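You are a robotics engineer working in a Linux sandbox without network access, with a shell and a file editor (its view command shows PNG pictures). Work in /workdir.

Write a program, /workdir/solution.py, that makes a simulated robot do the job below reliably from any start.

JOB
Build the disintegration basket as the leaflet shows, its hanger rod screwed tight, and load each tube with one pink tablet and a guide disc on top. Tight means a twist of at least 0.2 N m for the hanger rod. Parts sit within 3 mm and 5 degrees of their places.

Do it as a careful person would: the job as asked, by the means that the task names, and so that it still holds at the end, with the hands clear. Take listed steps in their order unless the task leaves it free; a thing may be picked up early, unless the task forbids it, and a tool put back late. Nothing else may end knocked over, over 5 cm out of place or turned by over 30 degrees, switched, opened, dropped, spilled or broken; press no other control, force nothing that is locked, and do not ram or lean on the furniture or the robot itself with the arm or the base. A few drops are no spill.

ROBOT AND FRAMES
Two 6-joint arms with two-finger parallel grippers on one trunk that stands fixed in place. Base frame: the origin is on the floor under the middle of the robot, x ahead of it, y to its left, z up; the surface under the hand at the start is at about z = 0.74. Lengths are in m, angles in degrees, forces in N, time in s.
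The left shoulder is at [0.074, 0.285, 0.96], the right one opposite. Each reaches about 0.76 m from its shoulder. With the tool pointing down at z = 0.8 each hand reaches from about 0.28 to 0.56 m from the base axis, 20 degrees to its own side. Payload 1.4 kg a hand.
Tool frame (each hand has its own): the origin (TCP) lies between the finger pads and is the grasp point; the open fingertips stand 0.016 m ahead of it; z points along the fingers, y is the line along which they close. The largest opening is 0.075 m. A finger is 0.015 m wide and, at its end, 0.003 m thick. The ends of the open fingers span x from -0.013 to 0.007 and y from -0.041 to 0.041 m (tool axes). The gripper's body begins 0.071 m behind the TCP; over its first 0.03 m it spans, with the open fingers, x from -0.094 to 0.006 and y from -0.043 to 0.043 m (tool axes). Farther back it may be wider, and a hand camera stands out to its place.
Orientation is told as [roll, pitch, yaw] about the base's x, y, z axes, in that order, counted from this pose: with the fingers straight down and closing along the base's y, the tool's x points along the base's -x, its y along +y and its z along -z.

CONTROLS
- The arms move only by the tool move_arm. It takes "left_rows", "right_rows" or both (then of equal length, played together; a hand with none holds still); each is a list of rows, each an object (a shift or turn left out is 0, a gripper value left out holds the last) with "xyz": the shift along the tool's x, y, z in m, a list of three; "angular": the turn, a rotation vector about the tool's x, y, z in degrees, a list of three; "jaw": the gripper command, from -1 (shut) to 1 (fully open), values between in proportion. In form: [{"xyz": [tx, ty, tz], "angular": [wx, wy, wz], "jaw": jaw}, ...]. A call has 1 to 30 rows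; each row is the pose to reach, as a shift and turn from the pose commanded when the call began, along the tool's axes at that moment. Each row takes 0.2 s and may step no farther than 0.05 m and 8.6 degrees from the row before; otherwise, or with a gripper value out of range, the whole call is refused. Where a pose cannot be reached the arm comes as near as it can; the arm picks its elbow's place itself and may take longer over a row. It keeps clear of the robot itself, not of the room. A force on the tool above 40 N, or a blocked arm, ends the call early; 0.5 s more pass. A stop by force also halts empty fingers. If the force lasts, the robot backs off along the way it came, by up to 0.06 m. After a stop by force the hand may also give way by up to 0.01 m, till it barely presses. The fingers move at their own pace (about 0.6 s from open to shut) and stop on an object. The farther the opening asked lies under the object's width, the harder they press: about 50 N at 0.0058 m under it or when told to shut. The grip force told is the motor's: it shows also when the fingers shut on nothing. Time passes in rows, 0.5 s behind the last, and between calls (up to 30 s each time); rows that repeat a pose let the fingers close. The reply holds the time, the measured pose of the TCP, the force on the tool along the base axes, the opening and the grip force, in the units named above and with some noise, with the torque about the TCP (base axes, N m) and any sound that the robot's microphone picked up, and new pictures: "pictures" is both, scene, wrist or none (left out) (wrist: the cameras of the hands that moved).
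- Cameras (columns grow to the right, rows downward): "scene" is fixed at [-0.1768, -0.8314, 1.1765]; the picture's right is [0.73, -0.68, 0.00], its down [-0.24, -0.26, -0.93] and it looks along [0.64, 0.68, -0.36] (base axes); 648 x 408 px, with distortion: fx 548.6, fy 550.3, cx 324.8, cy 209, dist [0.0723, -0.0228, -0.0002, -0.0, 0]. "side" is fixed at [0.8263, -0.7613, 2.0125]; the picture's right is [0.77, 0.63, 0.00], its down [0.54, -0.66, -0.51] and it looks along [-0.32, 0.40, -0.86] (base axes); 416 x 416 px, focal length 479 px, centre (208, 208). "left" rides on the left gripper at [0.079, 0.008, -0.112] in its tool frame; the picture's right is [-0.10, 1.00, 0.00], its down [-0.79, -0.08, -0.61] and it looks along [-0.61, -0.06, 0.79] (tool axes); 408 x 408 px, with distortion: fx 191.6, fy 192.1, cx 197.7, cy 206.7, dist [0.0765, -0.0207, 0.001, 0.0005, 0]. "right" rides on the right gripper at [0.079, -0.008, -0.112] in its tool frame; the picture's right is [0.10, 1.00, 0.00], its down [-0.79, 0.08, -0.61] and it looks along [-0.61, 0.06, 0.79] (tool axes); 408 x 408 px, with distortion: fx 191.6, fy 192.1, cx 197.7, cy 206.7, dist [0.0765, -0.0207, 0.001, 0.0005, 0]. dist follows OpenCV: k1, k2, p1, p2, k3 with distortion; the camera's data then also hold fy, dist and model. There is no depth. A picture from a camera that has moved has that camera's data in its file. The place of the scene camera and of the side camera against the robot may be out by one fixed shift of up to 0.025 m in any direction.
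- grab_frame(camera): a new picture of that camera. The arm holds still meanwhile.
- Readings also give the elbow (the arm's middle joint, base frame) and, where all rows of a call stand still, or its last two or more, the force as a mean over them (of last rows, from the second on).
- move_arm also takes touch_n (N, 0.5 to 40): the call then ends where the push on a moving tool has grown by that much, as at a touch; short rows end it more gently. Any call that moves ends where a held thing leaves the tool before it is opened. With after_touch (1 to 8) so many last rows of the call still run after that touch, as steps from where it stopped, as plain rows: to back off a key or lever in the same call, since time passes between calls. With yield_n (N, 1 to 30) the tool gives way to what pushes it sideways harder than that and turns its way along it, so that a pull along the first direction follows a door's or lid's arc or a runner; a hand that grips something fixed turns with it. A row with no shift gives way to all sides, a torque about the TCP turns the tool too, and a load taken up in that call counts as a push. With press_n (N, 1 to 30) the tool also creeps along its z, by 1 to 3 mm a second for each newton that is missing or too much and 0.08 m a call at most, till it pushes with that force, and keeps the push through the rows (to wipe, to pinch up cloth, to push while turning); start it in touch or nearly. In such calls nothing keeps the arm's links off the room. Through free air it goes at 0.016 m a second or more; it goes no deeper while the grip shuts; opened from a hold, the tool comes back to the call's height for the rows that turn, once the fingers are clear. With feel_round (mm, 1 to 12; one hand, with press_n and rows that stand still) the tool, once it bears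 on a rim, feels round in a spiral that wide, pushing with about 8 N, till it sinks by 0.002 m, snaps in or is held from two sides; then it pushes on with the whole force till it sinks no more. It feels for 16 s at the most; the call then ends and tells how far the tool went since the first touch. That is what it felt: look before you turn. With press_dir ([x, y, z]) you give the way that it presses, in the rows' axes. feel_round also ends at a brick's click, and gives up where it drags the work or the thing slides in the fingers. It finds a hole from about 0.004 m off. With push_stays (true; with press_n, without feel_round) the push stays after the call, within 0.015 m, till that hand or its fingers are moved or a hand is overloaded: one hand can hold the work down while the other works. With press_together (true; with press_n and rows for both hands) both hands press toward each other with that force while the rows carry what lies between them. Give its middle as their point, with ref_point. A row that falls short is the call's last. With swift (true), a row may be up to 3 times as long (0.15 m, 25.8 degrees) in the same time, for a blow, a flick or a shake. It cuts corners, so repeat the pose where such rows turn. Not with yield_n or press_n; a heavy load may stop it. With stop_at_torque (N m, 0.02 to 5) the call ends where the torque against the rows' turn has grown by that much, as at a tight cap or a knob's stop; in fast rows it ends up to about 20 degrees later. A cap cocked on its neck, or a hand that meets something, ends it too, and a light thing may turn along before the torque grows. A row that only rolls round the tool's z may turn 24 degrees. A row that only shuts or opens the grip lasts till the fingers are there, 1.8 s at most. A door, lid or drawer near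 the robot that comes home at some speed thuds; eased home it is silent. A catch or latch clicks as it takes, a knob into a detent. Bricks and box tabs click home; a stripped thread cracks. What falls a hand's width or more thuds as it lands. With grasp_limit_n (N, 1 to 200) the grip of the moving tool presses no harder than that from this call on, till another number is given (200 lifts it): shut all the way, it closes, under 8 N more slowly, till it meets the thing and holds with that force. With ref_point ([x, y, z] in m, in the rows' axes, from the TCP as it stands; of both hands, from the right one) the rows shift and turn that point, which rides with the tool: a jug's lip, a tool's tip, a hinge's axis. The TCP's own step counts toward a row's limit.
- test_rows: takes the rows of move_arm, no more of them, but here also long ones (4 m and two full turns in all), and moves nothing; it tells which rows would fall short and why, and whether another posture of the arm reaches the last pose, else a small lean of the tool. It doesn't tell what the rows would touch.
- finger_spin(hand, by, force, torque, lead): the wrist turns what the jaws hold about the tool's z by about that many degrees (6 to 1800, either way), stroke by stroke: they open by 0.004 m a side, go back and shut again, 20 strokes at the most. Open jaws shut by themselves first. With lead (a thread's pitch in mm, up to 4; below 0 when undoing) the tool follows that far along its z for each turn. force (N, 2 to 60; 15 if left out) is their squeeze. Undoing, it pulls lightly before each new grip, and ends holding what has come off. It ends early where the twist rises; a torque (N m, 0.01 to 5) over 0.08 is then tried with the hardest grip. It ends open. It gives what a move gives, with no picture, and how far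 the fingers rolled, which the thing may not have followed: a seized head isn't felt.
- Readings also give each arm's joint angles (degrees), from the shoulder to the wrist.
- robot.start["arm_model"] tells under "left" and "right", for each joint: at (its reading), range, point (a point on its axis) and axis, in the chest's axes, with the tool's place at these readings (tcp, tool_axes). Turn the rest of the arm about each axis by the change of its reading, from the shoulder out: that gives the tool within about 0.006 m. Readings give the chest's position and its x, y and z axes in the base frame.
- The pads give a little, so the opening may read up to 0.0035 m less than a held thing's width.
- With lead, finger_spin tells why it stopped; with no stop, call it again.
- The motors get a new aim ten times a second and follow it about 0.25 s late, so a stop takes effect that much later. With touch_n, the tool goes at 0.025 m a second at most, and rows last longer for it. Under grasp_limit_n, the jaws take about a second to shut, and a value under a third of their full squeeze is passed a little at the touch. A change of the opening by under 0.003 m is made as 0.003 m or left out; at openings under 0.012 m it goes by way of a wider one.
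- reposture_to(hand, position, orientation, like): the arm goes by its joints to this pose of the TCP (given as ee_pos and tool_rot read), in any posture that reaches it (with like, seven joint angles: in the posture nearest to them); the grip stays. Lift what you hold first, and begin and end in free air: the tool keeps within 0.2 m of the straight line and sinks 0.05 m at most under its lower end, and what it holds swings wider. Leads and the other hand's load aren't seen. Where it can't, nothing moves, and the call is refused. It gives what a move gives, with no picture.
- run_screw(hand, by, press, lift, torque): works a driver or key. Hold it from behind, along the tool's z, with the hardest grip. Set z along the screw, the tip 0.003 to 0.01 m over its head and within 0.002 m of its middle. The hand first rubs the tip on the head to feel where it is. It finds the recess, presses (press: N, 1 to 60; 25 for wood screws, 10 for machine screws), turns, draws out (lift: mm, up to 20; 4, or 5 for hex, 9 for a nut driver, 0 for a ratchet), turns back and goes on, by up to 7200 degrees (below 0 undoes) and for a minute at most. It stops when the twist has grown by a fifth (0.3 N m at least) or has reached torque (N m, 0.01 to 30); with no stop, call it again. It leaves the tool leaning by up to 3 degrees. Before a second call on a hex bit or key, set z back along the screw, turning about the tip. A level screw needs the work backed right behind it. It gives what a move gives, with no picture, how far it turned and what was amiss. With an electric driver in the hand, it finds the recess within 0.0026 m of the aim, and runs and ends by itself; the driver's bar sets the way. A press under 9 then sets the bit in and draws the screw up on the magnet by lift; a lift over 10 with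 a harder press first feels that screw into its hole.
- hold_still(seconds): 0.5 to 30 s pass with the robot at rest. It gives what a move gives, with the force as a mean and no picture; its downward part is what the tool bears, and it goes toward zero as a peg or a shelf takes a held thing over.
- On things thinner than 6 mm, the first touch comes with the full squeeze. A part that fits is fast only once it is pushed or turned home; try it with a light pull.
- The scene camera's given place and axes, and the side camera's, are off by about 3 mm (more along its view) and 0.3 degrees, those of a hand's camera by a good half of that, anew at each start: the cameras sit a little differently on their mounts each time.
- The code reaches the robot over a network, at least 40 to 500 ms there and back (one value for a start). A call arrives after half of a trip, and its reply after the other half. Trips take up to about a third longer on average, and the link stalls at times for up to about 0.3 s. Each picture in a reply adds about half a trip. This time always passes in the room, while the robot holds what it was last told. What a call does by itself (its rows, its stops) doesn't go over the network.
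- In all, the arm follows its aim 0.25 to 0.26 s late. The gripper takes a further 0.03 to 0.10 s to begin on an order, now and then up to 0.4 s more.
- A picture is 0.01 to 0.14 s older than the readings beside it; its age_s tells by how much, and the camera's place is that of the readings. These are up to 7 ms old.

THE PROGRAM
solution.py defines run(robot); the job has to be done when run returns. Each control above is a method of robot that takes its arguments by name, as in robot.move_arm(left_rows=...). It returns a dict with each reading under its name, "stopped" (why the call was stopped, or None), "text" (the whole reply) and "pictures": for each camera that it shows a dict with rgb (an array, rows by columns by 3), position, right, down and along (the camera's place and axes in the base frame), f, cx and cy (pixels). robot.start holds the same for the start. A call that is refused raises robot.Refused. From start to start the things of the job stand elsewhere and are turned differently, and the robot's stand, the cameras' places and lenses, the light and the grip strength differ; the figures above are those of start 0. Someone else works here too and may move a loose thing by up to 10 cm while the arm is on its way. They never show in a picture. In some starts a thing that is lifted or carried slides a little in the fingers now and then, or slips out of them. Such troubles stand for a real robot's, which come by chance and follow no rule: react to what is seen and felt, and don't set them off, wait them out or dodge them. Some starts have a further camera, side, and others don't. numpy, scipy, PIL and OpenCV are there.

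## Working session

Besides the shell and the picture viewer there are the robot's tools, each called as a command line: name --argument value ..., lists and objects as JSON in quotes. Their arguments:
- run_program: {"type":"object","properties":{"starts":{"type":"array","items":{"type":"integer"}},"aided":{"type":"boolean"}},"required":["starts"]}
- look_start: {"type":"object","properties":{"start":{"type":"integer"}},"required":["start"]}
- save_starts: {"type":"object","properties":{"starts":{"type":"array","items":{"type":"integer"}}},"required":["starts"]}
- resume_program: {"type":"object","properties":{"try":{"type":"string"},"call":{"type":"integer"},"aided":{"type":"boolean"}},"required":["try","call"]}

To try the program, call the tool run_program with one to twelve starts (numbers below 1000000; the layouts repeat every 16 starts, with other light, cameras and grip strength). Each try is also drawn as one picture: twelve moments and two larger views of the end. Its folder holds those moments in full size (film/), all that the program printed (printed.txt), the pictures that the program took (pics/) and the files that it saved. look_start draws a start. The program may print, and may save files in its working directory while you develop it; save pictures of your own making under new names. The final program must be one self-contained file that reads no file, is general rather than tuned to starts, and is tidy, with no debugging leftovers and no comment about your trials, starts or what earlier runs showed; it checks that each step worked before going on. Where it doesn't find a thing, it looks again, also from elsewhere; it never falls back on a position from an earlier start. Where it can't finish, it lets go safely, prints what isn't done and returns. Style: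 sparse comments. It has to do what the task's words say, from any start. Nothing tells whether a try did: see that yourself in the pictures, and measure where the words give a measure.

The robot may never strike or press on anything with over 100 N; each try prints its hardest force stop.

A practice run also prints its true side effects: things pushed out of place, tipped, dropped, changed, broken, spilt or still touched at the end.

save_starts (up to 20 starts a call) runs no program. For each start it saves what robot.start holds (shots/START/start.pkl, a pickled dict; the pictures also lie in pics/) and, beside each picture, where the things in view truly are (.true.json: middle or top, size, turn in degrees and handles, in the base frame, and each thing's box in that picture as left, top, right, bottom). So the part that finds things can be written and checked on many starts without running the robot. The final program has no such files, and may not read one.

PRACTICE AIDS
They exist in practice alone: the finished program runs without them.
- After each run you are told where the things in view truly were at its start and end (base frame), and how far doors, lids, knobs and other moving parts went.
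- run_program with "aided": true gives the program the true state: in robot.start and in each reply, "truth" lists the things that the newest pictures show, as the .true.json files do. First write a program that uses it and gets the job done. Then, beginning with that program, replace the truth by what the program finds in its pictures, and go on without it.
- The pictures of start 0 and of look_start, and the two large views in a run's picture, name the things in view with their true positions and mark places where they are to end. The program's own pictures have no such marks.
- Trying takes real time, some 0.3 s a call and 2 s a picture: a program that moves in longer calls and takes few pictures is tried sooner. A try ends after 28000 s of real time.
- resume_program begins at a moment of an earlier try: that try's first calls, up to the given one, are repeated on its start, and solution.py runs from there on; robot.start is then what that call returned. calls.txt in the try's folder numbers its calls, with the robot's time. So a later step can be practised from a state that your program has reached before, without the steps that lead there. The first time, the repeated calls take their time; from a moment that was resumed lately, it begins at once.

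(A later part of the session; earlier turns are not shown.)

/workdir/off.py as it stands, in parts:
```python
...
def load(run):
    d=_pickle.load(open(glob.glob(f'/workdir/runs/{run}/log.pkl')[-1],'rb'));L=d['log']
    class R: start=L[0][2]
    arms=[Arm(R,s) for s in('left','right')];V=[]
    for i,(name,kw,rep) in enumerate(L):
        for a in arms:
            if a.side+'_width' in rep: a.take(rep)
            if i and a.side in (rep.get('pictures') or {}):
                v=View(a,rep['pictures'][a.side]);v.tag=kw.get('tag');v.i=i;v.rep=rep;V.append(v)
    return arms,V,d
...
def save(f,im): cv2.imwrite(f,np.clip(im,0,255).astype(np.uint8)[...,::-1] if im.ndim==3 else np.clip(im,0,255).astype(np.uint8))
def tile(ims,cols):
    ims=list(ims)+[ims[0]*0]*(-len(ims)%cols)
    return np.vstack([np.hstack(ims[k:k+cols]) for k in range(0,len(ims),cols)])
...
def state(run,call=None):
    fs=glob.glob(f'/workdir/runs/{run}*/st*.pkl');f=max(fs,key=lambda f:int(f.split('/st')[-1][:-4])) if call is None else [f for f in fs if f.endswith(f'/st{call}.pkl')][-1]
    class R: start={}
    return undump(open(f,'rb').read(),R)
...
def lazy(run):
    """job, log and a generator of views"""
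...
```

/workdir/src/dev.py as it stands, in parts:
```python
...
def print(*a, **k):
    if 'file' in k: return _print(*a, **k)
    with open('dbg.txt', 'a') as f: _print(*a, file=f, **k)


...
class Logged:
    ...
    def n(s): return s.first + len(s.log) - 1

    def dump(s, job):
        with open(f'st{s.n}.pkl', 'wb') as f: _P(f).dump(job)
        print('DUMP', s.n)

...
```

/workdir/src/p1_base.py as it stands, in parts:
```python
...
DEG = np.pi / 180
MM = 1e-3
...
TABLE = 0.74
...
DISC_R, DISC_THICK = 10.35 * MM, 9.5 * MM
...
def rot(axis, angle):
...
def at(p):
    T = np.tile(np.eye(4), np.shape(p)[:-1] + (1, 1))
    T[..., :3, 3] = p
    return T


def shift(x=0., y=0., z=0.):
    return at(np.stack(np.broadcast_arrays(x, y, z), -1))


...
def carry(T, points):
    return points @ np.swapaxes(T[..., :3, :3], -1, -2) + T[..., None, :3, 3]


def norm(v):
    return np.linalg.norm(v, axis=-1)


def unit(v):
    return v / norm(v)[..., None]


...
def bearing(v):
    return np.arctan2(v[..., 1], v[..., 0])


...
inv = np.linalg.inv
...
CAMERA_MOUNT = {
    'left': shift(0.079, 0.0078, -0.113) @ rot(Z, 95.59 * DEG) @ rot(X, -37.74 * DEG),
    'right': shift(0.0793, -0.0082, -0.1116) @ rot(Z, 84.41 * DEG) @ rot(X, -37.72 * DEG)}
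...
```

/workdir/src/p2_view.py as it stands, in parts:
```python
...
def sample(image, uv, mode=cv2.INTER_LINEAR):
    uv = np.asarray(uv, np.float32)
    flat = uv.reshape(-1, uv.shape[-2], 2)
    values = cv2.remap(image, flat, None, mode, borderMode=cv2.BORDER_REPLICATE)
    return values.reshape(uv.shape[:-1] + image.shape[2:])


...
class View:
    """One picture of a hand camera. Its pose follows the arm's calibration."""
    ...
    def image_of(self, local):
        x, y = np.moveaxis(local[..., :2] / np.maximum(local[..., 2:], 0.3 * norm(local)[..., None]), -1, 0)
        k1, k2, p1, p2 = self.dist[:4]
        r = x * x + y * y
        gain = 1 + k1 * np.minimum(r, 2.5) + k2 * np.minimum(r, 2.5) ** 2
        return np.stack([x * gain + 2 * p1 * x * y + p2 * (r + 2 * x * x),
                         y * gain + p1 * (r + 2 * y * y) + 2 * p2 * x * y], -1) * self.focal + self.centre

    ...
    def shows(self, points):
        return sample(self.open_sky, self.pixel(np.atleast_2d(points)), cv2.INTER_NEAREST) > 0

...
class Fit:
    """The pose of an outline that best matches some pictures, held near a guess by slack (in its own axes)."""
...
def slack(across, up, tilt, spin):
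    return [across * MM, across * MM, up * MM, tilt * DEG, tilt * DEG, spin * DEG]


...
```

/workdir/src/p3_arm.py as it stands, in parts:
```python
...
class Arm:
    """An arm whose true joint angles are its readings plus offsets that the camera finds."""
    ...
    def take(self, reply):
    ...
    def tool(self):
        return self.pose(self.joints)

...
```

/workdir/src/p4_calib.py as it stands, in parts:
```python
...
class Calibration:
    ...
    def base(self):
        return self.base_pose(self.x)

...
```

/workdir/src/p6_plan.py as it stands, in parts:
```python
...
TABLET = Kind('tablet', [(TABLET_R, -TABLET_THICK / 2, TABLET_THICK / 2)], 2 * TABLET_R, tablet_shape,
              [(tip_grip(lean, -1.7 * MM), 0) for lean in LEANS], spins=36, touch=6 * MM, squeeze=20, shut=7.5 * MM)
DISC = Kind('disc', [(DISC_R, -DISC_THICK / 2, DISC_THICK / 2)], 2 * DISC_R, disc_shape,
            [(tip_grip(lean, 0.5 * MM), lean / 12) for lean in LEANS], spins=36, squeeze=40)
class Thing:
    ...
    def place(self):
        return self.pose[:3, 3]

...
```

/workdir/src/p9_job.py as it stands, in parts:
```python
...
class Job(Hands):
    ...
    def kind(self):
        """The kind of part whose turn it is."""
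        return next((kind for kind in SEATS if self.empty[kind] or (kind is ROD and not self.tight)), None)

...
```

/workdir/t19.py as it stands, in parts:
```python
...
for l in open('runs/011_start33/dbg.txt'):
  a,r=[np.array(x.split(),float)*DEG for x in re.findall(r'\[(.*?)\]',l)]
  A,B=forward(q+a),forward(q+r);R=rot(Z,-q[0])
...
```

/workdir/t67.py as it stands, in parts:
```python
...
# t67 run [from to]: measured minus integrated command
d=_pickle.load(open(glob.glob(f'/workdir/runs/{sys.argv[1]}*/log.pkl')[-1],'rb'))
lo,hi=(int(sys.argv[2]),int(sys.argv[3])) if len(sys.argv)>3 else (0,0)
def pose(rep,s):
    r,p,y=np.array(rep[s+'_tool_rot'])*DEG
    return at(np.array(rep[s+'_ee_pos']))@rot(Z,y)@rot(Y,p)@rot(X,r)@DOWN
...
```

```bash
cd /workdir && cat > t70.py <<'E'
import sys,re
exec(open('off.py').read())
# t70 run: disc picks, truth before/after and belief
d=_pickle.load(open(glob.glob(f'/workdir/runs/{sys.argv[1]}*/log.pkl')[-1],'rb'));L=d['log'];f=d['first']
txt=open(glob.glob(f'/workdir/runs/{sys.argv[1]}*/dbg.txt')[-1]).read()
blocks=re.split(r'\n(?=DISC )',txt)[1:]
def near(i,p,step):
    for j in range(i,i+step*60,step):
        if not 0<=j<len(L): return
        c=[t for t in L[j][2].get('truth',[]) if 'disc' in t['name'] and norm((np.array(t['centre'])*1e3-p)[:2])<30]
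        if c: return min(c,key=lambda t:norm((np.array(t['centre'])*1e3-p)[:2]))
for b in blocks[:int(sys.argv[2])]:
    h=b.split('\n')[0];p=np.array([float(x) for x in re.search(r'\[(.*?)\]',h).group(1).split()]);c=int(h.split()[-1])
    m=re.search(r'was missed call (\d+)',b)
    s=re.findall(r'sight disc.*',b)[:2]
    t0=near(c-f+3,p,-1)
    out=h.split('(')[1].split(')')[0]+' '+str(c)
    if m:
        t1=near(int(m.group(1))-f+1,p,1)
        out+=f" MISS moved {t1 and t0 and (np.array(t1['centre'])-t0['centre'])*1e3}"
    print(out,re.sub(' +',' ',' '.join(x[10:] for x in s)),re.findall(r'tips (\S{4})',b)[:1],re.findall(r'  top (-?\d\S{2})',b)[:1])
E
python3 t70.py 034_start53 22
```

```text
'right', 6.2, True, 30, 30 875  1.0 28 [-2.7 0.13 -0.21] 0.96 27 [-0.54 0.09 -0.27] ['5.04'] ['-1.0']
'right', 7.3, True, 30, 30 933  1.0 28 [-2.71 0.09 -0.28] 0.79 22 [0.67 0.34 0.26] ['3.96'] ['-1.5']
'right', 7.7, True, 30, 30 972  0.96 27 [-1.99 0.83 -0.13] 0.96 27 [-0.55 -0.7 -0.23] ['4.05'] ['-1.8']
'right', 8.8, True, 30, 30 1003  0.96 27 [-1.87 0.06 -0.13] 1.0 28 [-0.51 0.41 -0.25] ['3.73'] ['-1.7']
'right', 12.2, True, 40, 40 1103 MISS moved [0. 6. 0.]  0.93 26 [-2.54 -0.29 -0.4 ] 0.82 23 [-0.09 -0.21 -0.31] ['7.21'] ['0.7']
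'right', 12.2, True, 40, 40 1136  1.0 28 [-2.73 1.38 -0.37] 1.0 28 [-0.56 -0.92 -0.42] ['4.49'] ['-0.2']
'left', 10.0, True, 40, 40 1239 MISS moved None  1.0 28 [-0.39 1.44 -0.37] 0.93 26 [-0.52 -0.14 -0.4 ] ['6.57'] ['0.0']
'left', 10.1, True, 40, 40 1278 MISS moved None  1.0 28 [ 0.15 2.09 -0.47] 0.96 27 [ 0.09 0.07 -0.34] ['4.68'] ['-1.1']
'left', 10.1, True, 40, 40 1317 MISS moved None  1.0 28 [-0.78 1.8 -0.45] 0.93 26 [ 0.06 -0.12 -0.34] ['3.18'] ['-2.6']
'left', 10.1, True, 40, 40 1356 MISS moved None  1.0 28 [-0.31 1.64 -0.36] 1.0 28 [-0.19 -0.11 -0.37] ['9.52'] ['3.1']
'left', 10.2, True, 40, 40 1396  1.0 28 [-0.29 2.4 -0.49] 1.0 28 [ 0.33 0.06 -0.22] ['2.62'] ['-2.8']
'right', 12.3, True, 40, 40 1438 MISS moved [15.  9. -4.]  0.93 26 [-2.8 -0.91 -0.45] 1.0 28 [-0.16 -0.09 -0.26] ['6.65'] ['-0.6']
'right', 13.8, True, 40, 40 1479 MISS moved [-6. 28. 22.]  0.54 15 [-0.21 2.95 -0.19] 0.54 15 [-0.98 -2.41 -0.82] ['6.29'] ['-0.9']
'right', 12.5, True, 40, 40 1520  1.0 28 [-2.51 -0.63 -0.43] 0.85 22 [ 1.13 -0.48 -0.16] ['3.45'] ['-1.9']
'right', 12.6, True, 40, 40 1619  0.93 26 [-1.47 -0.52 -0.4 ] [] []
'right', 12.4, True, 40, 40 1650 MISS moved [15.  5.  0.]  0.93 26 [-3.23 -0.49 -0.58] 0.86 24 [-0.26 -0.74 -0.5 ] ['3.81'] ['-2.4']
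'right', 12.6, True, 40, 40 1690 MISS moved [13.  1.  0.]  0.96 27 [-2.76 0.41 -0.52] 0.93 26 [-0.68 -0.05 -0.67] ['3.20'] ['-2.5']
'right', 12.4, True, 40, 40 1729 MISS moved [10.  3.  0.]  0.93 26 [-2.91 -0.67 -0.49] 0.79 22 [-0.38 -1.01 -0.72] ['5.22'] ['-1.2']
'right', 12.9, True, 40, 40 1769  0.86 24 [-1.59 -2.55 -0.54] 0.82 23 [-0.1 0.36 -0.31] ['4.03'] ['-2.1']
'right', 16.2, True, 40, 40 1855  [] []
'right', 16.5, True, 40, 40 1873  1.0 28 [-0.52 0.21 -0.13] [] []
'right', 16.0, True, 40, 40 1903  0.93 26 [-3. -0.14 -0.57] 0.75 21 [-0.39 -0.8 -0.36] ['3.73'] ['-2.3']
```

```bash
cd /workdir && python3 - <<'E'
exec(open('off.py').read())
job,gen,d=lazy('034_start41')
seen={}
for n,kw,rep in d['log'][:40]:
    for t in rep.get('truth',[]): seen.setdefault(t['name'],t)
for t in seen.values(): print({k:v for k,v in t.items() if k not in('box',)})
print(job.base[:3,3],bearing(job.base[:3,0])/DEG)
E
```

```text
{'name': 'basket tube', 'centre': [0.419, 0.123, 0.779], 'size': [0.026, 0.026, 0.078], 'yaw': 101.0, 'tilt': 0, 'foot_top_z': [0.74, 0.817]}
{'name': 'pink test tablet', 'centre': [0.303, -0.277, 0.743], 'size': [0.012, 0.012, 0.006], 'yaw': 72.0, 'tilt': 0, 'foot_top_z': [0.74, 0.746]}
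{'name': 'guide disc', 'centre': [0.436, -0.283, 0.759], 'size': [0.021, 0.021, 0.01], 'yaw': -89.0, 'tilt': 0, 'foot_top_z': [0.754, 0.763]}
[ 0.49 -0.11  0.77] -0.18233452746540485
```

```bash
cd /workdir && cat > t71.py <<'E'
import sys
exec(open('off.py').read())
# t71 runs: how close views of discs and tablets miss the truth
for run in sys.argv[1:]:
    n=min(int(f.split('/st')[-1][:-4]) for f in glob.glob(f'/workdir/runs/{run}*/st*.pkl'))
    j0=state(run,n);job,gen,d=lazy(run)
    T=[t for _,_,rep in d['log'][:n+1] for t in rep.get('truth',[])]
    A,B=[],[]
    for th in j0.loose:
        if th.kind in(DISC,TABLET):
            c=[t['centre'] for t in T if th.kind.name in t['name'] and norm((t['centre']-th.place)[:2])<.02]
            if c: A.append(min(c,key=lambda c:norm((c-th.place)[:2])));B.append(th.place)
    A,B=np.array(A),np.array(B)
    G=lambda x:shift(x[0],x[1])@rot(Z,x[2])
    x=least_squares(lambda x:(carry(G(x),A)-B)[:,:2].ravel(),[0,0,0],loss='soft_l1',f_scale=.001).x;g=G(x)
    print(run,'gauge',x*[1e3,1e3,1/DEG],'survey rms',np.sqrt((((carry(g,A)-B)[:,:2])**2).mean(0))*1e3,len(A))
    R={}
    for v in gen(n,1e9,('hover','at')):
        for t in v.rep.get('truth',[]):
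            if 'disc' not in t['name'] or abs(t['centre'][2]-.759)>.001: continue
            p=carry(g,np.array([t['centre']]))[0];p[2]=TABLE+.014+DISC_THICK/2
            if norm(p-v.eye)>.2 or not v.shows(p)[0] or norm(p-v.tool[:3,3])>.06: continue
            f=Fit([v],disc_shape,at(p),slack(3,3,.3,.01),(4,3,2,1.5))
            if f.quality<.8: continue
            r=unit(p-v.eye);side=unit(np.cross(r,[0,0,1]));up=np.cross(side,r);e=f.place-p
            R.setdefault((v.arm.side,int(round(np.arcsin(-r[2])/DEG/10)*10)),[]).append([e@side,e@up])
    for k in sorted(R): print('  ',k,len(R[k]),np.mean(R[k],0)*1e3,np.std(R[k],0)*1e3)
E
python3 t71.py 034_start53 034_start41 032_start36 027_start40 027_start34
```

```text
034_start53 gauge [ 0.94  2.51 -0.35] survey rms [1.1 2.8] 10
   ('right', 20) 2 [ 0.37 -2.  ] [0.06 0.29]
   ('right', 30) 14 [ 0.15 -1.44] [0.41 0.3 ]
   ('right', 40) 4 [-0.07 -1.13] [0.25 0.06]
034_start41 gauge [-10.44   1.36  -0.21] survey rms [0.59 1.81] 10
   ('right', 40) 3 [0.3  0.54] [0.29 0.39]
   ('right', 50) 7 [0.97 0.42] [0.39 0.66]
   ('right', 60) 15 [0.85 0.17] [0.29 0.61]
032_start36 gauge [3.53 0.63 0.13] survey rms [0.44 0.26] 12
   ('left', 30) 3 [ 0.67 -0.23] [0.08 0.31]
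   ('left', 40) 3 [ 1.05 -0.24] [0.14 0.17]
   ('left', 50) 6 [ 0.88 -0.44] [0.56 0.38]
   ('left', 60) 6 [ 0.58 -0.4 ] [0.31 0.17]
027_start40 gauge [-5.16 -1.38 -0.19] survey rms [0.31 0.52] 11
   ('right', 40) 4 [-0.02 -0.81] [0.45 0.26]
   ('right', 50) 9 [ 0.18 -0.29] [0.61 0.38]
   ('right', 60) 8 [0.   0.19] [0.41 0.23]
   ('right', 70) 1 [-0.07 -0.45] [0. 0.]
027_start34 gauge [1.39 3.5  0.12] survey rms [0.4  0.24] 10
   ('left', 40) 2 [-0.23 -0.94] [0.15 0.35]
   ('left', 50) 1 [-0.87 -1.22] [0. 0.]
   ('right', 40) 2 [ 0.51 -0.9 ] [0.45 0.12]
   ('right', 50) 7 [ 0.02 -0.82] [0.29 0.28]
   ('right', 60) 13 [-0.03 -0.28] [0.3  0.33]
```

```bash
cd /workdir && cat > t72.py <<'E'
import sys
exec(open('off.py').read())
def spot_fingertip(views):
    """Where the end of the shut fingers shows, for a camera on its nominal mount."""
    ys, zs = np.arange(-9, 9.1, 0.25) * MM, np.arange(5, 24, 0.25) * MM
    points = np.stack(np.broadcast_arrays(7.5 * MM, ys[:, None], zs), -1)
    uv = views[0].image_of(carry(inv(CAMERA_MOUNT[views[0].arm.side]), points))
    image = np.median([sample(view.rgb.mean(2), uv) / np.median(view.rgb[100:250]) for view in views], 0)
    dark, light = np.quantile(image, [0.08, 0.7])
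    finger = np.clip((0.8 * light + 0.2 * dark - image) / (0.6 * (light - dark)), 0, 1)
    y = np.average(ys, weights=finger[:, (zs > 8 * MM) & (zs < 12 * MM)].sum(1))
    z = zs[0] + 0.25 * MM * finger[abs(ys - y) < 1.5 * MM].mean(0).sum()
    return y, z
R=[]
for f in sorted(glob.glob('runs/0*/log.pkl')):
    d=_pickle.load(open(f,'rb'));L=d['log']
    if d.get('first',0) or len(L)<20: continue
    class Rb: start=L[0][2]
    arms=[Arm(Rb,s) for s in('left','right')];V=[]
    for i,(name,kw,rep) in enumerate(L[:20]):
        for a in arms:
            if a.side+'_width' in rep: a.take(rep)
            if i and a.side in (rep.get('pictures') or {}) and a.opening<.001: V.append(View(a,rep['pictures'][a.side]))
    o=[]
    for a in arms:
        vs=[v for v in V if v.arm is a]
        if len(vs)>4: o+=[*spot_fingertip(vs),*np.subtract(spot_fingertip(vs[::2]),spot_fingertip(vs[1::2]))]
    if len(o)==8: R.append(o);print(f[5:16],np.array(o)*1e3)
    del d,L
R=np.array(R)*1e3;print(R.mean(0),R.std(0),len(R))
E
python3 t72.py | tail -22
```

```text
Traceback (most recent call last):
  File "/workdir/t72.py", line 16, in <module>
    d=_pickle.load(open(f,'rb'));L=d['log']
                                   ~^^^^^^^
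TypeError: list indices must be integers or slices, not str
```

```bash
cd /workdir && sed -i "s/d=_pickle.load(open(f,'rb'));L=d\['log'\]/d=_pickle.load(open(f,'rb'))\n    if not isinstance(d,dict): continue\n    L=d['log']/" t72.py && python3 t72.py | tail -22
```

```text
009_start33 [-1.02 12.09  2.15 -0.59 -2.54 16.26 -0.03 -0.64]
010_start33 [-0.84 12.07  2.   -0.34 -2.55 16.25 -0.   -0.46]
012_start33 [-0.88 12.08  2.13 -0.18 -2.58 16.3  -0.   -0.62]
015_start33 [-0.88 12.08  2.12 -0.18 -2.58 16.29  0.   -0.64]
027_start32 [-2.77 13.62  0.02 -0.06 -0.87 12.82  0.32 -0.41]
027_start34 [-0.78 14.61  0.89  0.28 -0.48 15.03 -0.01 -0.09]
027_start35 [-3.5  15.54 -1.84  6.48  0.39 16.01  0.01 -1.53]
027_start40 [-0.28 14.8   0.8   0.46 -0.04 15.61 -0.19  0.39]
030_start48 [ 0.46 13.42 -0.   -0.01 -2.95 14.35  0.4   0.  ]
030_start49 [ 0.67 13.03  2.05  2.05 -0.87 13.37 -0.26 -0.81]
030_start51 [-1.34 16.24 -0.09  0.27 -1.32 16.86 -0.02 -2.38]
030_start54 [ 0.61 13.89 -0.04 -1.76 -0.74 12.58 -0.74  0.24]
032_start36 [-3.12 10.98  1.52  4.29 -2.07 13.46  0.01 -0.15]
032_start37 [-0.62 15.27  0.1  -0.08 -0.51 18.51  0.36 -0.07]
034_start39 [ 1.65 12.35  0.39 -0.32 -0.57 13.35 -1.05  0.45]
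034_start41 [-0.93 12.46  0.61 -0.09 -1.29 14.28 -0.   -6.19]
034_start53 [-1.48 14.73  0.17 -0.13  1.09 11.96  1.11 -0.97]
[-0.88 13.49  0.76  0.59 -1.2  14.9  -0.01 -0.82] [1.31 1.46 1.08 1.92 1.14 1.75 0.45 1.51] 17
```

```bash
cd /workdir && cat > t73.py <<'E'
import sys
exec(open('off.py').read())
D={}
for f in sorted(glob.glob('runs/0*/log.pkl')):
    d=_pickle.load(open(f,'rb'))
    if not isinstance(d,dict): continue
    L=d['log']
    if d.get('first',0) or len(L)<20: continue
    class Rb: start=L[0][2]
    arms=[Arm(Rb,s) for s in('left','right')];V=[]
    for i,(name,kw,rep) in enumerate(L[:36]):
        for a in arms:
            if a.side+'_width' in rep: a.take(rep)
            if i and a.side in (rep.get('pictures') or {}) and a.opening<.001: D.setdefault((f[5:16],a.side),[]).append(rep['pictures'][a.side])
    del d,L
_pickle.dump(D,open('v/tips.pkl','wb'));print(len(D))
ims=[]
for k in [('027_start35','left'),('032_start36','left'),('034_start41','right'),('034_start53','right')]:
    for p in D[k][:10]: ims.append(cv2.resize(p['rgb'][265:315,175:225],None,fx=2.5,fy=2.5,interpolation=cv2.INTER_CUBIC))
save('v/a.png',tile(ims,10))
E
python3 t73.py
```

```text
39
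```

View /workdir/v/a.png

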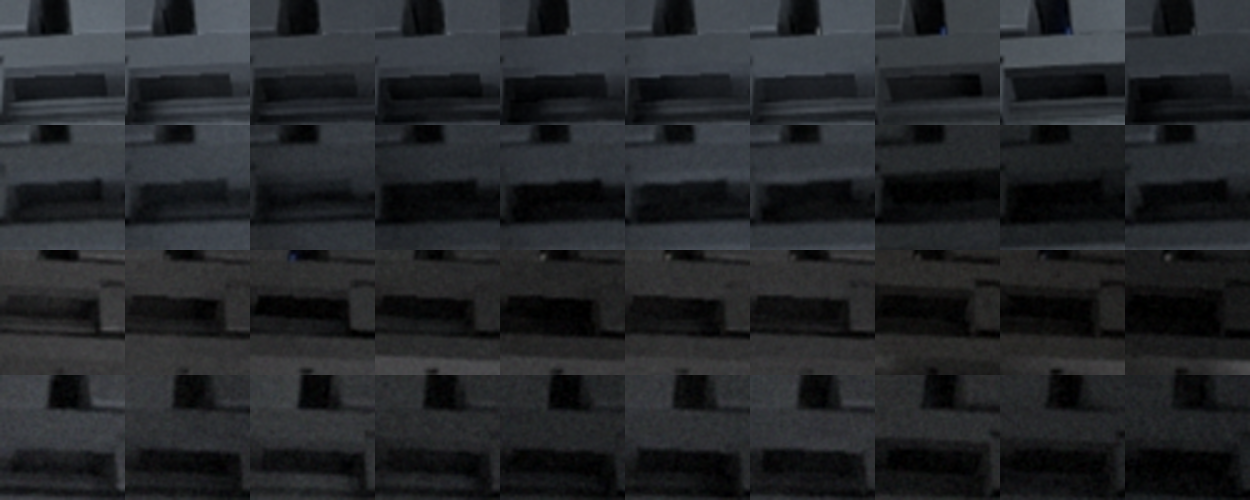

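```bash
cd /workdir && cat > t73.py <<'E'
exec(open('off.py').read())
D=_pickle.load(open('v/tips.pkl','rb'))
ims=[]
for k in [('027_start35','left'),('032_start36','left'),('034_start41','right'),('034_start53','right')]:
    for p in D[k][:10]: ims.append(cv2.resize(p['rgb'][int(p['cy'])+5:int(p['cy'])+45,int(p['cx'])-20:int(p['cx'])+20],None,fx=3,fy=3,interpolation=cv2.INTER_CUBIC))
save('v/a.png',tile(ims,10))
E
python3 t73.py
```

```text
(no output)
```

View /workdir/v/a.png

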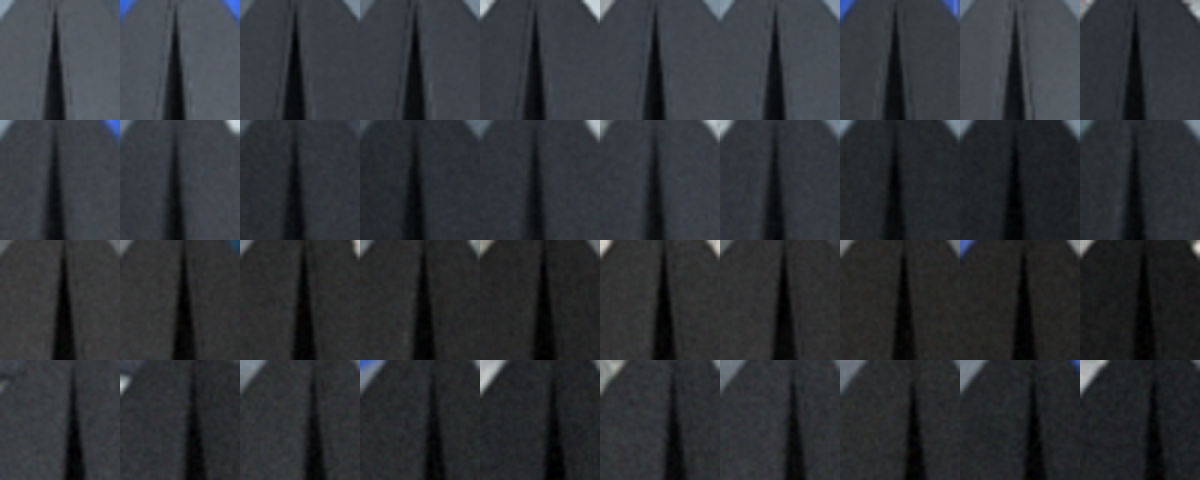

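```bash
cd /workdir && sed -i "s/int(p\['cy'\])+5:int(p\['cy'\])+45/int(p['cy'])-45:int(p['cy'])-5/" t73.py && python3 t73.py
```

```text
(no output)
```

View /workdir/v/a.png

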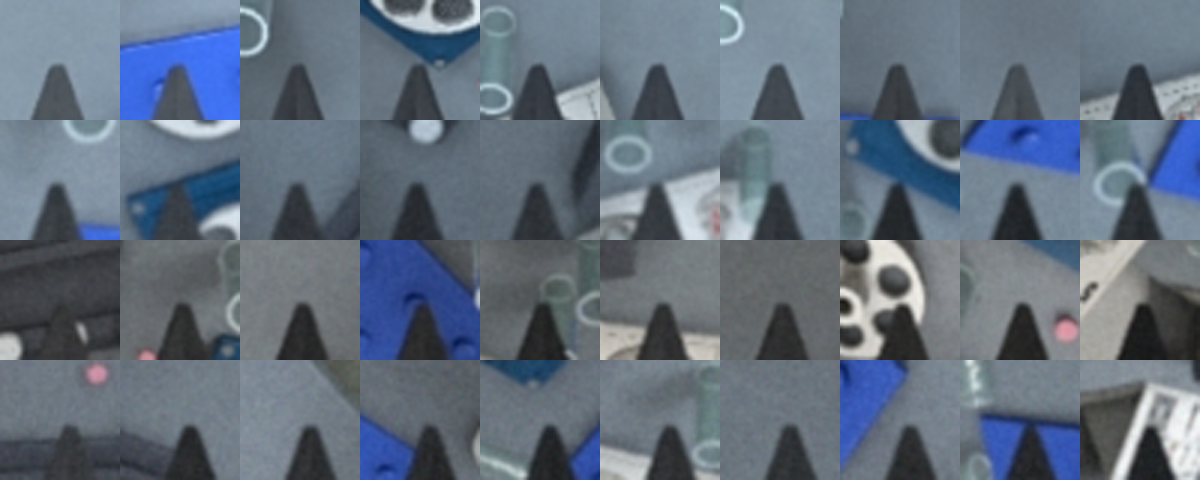

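```bash
cd /workdir && cat > t74.py <<'E'
exec(open('off.py').read())
import copy
D=_pickle.load(open('v/tips.pkl','rb'))
ZS=np.arange(13,-6,-2.)*MM; W=np.interp(ZS/MM,(-10,0,16),(6.8,4.7,1.6))*MM; TOP=np.array([15.5*MM])
def shape(eye):
    pts=np.array([(7.5*MM,s*w,z) for s in(-1,1) for w,z in zip(W,ZS)]+[(7.5*MM,y*MM,TOP[0]) for y in(-.6,0,.6)])
    tan=np.array([(0,-s*.22,1) for s in(-1,1) for z in ZS]+[(0,1,0)]*3)
    dark=np.array([(0,-s,0) for s in(-1,1) for z in ZS]+[(0,0,-1)]*3)
    return {'grey':[pts,tan,dark]}
class A: pass
VV={}
for (run,side),ps in D.items():
    if len(ps)<7: continue
    class Rb: start={'chest position':[0,0,.96],side+'_tool_rot':[0,0,0],side+'_ee_pos':np.array([.3,.2*(1 if side=='left' else -1),.97]),side+'_width':0}
    a=Arm(Rb,side);vs=[]
    for p in ps[:13]:
        v=View(a,p);v.grey;v.pose=CAMERA_MOUNT[side];v.eye=v.pose[:3,3];v.open_sky=v.open_sky*0+1;vs.append(v)
    VV[run,side]=vs
for it in range(3):
    R=[];E={}
    for k,vs in VV.items():
        f=lambda vs:Fit(vs,shape,np.eye(4),[.01*MM,2*MM,3*MM,0,0,0],(4,3,2,1.5))
        F=f(vs);R.append([*F.place[1:],*(f(vs[::2]).place-f(vs[1::2]).place)[1:],F.quality/1e3])
        for p,m in zip(np.vstack([e.points for e in F.edges]),F.miss): E.setdefault((abs(round(p[1]*1e4)),round(p[2]*1e4)),[]).append(m)
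        if it==2 and k[0]>'027': print(k,np.array(R[-1])*1e3)
    R=np.array(R)*1e3;print(R.mean(0),R.std(0))
    for i,z in enumerate(ZS): W[i]+=np.median(E[abs(round(W[i]*1e4)),round(z*1e4)])*.72*MM
    m=np.median(E[0,round(TOP[0]*1e4)]);TOP+=m*1.5*MM
    print('W',W*1e3,'top',TOP*1e3,m)
E
python3 t74.py
```

```text
[-0.73 -1.34 -0.03 -0.04  0.93] [1.02 2.1  0.26 0.82 0.16]
W [2.27 2.68 3.04 3.38 3.74 4.09 4.45 4.8  5.14 5.49] top [15.66] 0.10978557921043264
[-0.73 -1.55 -0.09 -0.19  0.94] [1.02 2.12 0.4  1.55 0.16]
W [2.28 2.68 3.03 3.37 3.72 4.07 4.43 4.78 5.13 5.47] top [15.78] 0.07942124226097069
('027_start32', 'left') [-2.73 -1.9  -2.42 -9.54  1.  ]
('027_start32', 'right') [-0.76 -3.72  0.    0.05  0.97]
('027_start34', 'left') [-0.51 -0.64  0.01  0.07  0.98]
('027_start34', 'right') [-0.43 -0.22  0.01 -0.05  1.  ]
('027_start35', 'left') [-0.72 -5.84 -0.    0.06  0.99]
('027_start35', 'right') [0.42 0.15 0.03 0.26 0.96]
('027_start40', 'left') [-0.24 -0.6  -0.   -0.21  0.99]
('027_start40', 'right') [-0.02 -0.08  0.02 -0.08  0.94]
('030_start48', 'left') [ 0.45 -2.24 -0.01  0.07  1.  ]
('030_start48', 'right') [ 0.81 -2.79 -0.28  2.19  0.17]
('030_start49', 'left') [ 0.73 -2.25 -0.    0.    0.99]
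('030_start49', 'right') [-0.9  -2.4   0.04 -0.02  0.97]
('030_start51', 'left') [-1.2   0.8  -0.03  0.07  0.99]
('030_start51', 'right') [-1.3   0.31 -0.05 -0.01  0.97]
('030_start54', 'left') [ 0.59 -1.22  0.    0.15  0.98]
('030_start54', 'right') [-0.77 -3.11  0.02  0.03  0.98]
('032_start36', 'left') [-0.84 -5.07  0.   -0.18  0.95]
('032_start36', 'right') [-2.01 -1.94 -0.03 -0.    0.93]
('032_start37', 'left') [-0.55 -0.23 -0.   -0.05  1.  ]
('032_start37', 'right') [-0.49  3.34 -0.03  0.04  0.97]
('034_start39', 'left') [ 1.8  -3.76 -0.03 -0.06  0.96]
('034_start39', 'right') [-0.54 -1.74  0.01 -0.12  0.94]
('034_start41', 'left') [-0.81 -3.45 -0.01  0.07  0.97]
('034_start41', 'right') [-1.24 -3.43  0.    0.11  0.98]
('034_start53', 'left') [-1.43 -0.64 -0.02  0.03  1.  ]
('034_start53', 'right') [ 0.56 -4.13 -0.02  0.18  0.98]
[-0.73 -1.74 -0.08 -0.2   0.94] [1.02 2.12 0.39 1.61 0.15]
W [2.28 2.67 3.01 3.36 3.71 4.06 4.42 4.77 5.12 5.46] top [15.9] 0.07457878584273261
```

```bash
cd /workdir && python3 - <<'E'
exec(open('off.py').read())
for run,a,b in(('034_start53',734,741),('027_start35',752,759)):
    d=_pickle.load(open(f'runs/{run}/log.pkl','rb'))
    for i in range(a,b):
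        n,kw,r=d['log'][i];s='left' if 'left_rows' in kw else 'right' if 'right_rows' in kw else None
        if s: print(i,s,np.array(r[s+'_ee_pos'])*1e3,r[s+'_wrist_force'],r[s+'_width'],np.array(r[s+'_joint angles']).round(),(r['stopped'] or '')[:60])
    del d
E
```

```text
735 right [ 346.2 -407.9  763.4] [-1.7, 2.1, 3.4] 0.0221 [-22.  18.   0. 145. -11.  88.   1.] 
736 right [ 344.3 -406.1  761.9] [0.3, 0.2, 0.0] 0.0221 [-22.  18.   0. 145. -11.  88.   1.] 
737 right [ 345.  -406.4  760.3] [-0.3, 0.0, 1.1] 0.0221 [-22.  18.   0. 145. -12.  88.   1.] 
738 right [ 345.7 -406.6  757.4] [-0.3, -0.4, 1.1] 0.0221 [-22.  19.   0. 145. -13.  88.   1.] 
739 right [ 345.3 -405.9  753.5] [-0.9, -0.2, -0.1] 0.0221 [-21.  20.   0. 146. -14.  88.   1.] stopped in row 3 (right hand): the force on the tool passed 
740 right [ 343.6 -405.2  782.8] [-0.4, 0.1, -1.8] 0.0221 [-22.  13.   0. 144.  -5.  88.   1.] 
753 right [ 250.3 -264.6  761.5] [-0.3, -0.5, 1.4] 0.0222 [ 20.  11.   0. 151.  13.  90. -44.] 
754 right [ 250.  -264.4  758.5] [-0.5, -0.4, 0.8] 0.0222 [ 20.  12.   0. 151.  12.  90. -44.] 
755 right [ 250.2 -265.1  756.7] [-1.5, 0.0, 13.7] 0.0222 [ 20.  13.   0. 151.  12.  90. -44.] 
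757 right [ 248.3 -264.3  757.7] [0.1, 0.1, 1.0] 0.0113 [ 20.  13.   0. 151.  12.  90. -44.] stopped in row 1 (right hand): the force on the tool passed 
758 right [ 243.7 -263.   791. ] [0.1, -0.1, -1.6] 0.0121 [ 21.   4.   0. 149.  24.  90. -43.] 
```

```bash
cd /workdir && cat > t75.py <<'E'
import sys
exec(open('off.py').read())
# t75 [glob]: stops in the logs
for f in sorted(glob.glob(f'runs/{sys.argv[1] if len(sys.argv)>1 else "0"}*/log.pkl')):
    d=_pickle.load(open(f,'rb'))
    if not isinstance(d,dict): continue
    L=d['log'];f0=d.get('first',0);shut=None;n=0
    for i,(name,kw,r) in enumerate(L):
        s='left' if 'left_rows' in kw else 'right' if 'right_rows' in kw else None
        if 'grasp_limit_n' in kw and kw['grasp_limit_n']<60: shut=(i,r['time'],np.array(r[s+'_ee_pos']));n+=1
        if r.get('stopped') and 'torque' not in r['stopped'] and 'force on' not in r['stopped']:
            print(f[5:16],i+f0,kw.get('tag'),'grip',n,'calls',i-shut[0],'s',round(r['time']-shut[1],1),(r[s+'_ee_pos']-shut[2])*1e3,len(kw[s+'_rows']),r['stopped'][:70])
    del d,L
E
python3 t75.py
```

```text
027_start32 160 gate grip 2 calls 2 s 3.9 [  7.4 -53.8  94.5] 15 stopped in row 4 (left hand): the held thing left the tool; the comman
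027_start35 209 gate grip 6 calls 3 s 8.1 [-123.1  272.3  159. ] 6 stopped in row 5 (left hand): the arm was blocked (forearm on somethin
030_start48 642 low grip 34 calls 12 s 16.1 [-156.   222.1   99.7] 8 stopped in row 4 (right hand): the held thing left the tool; the comma
```

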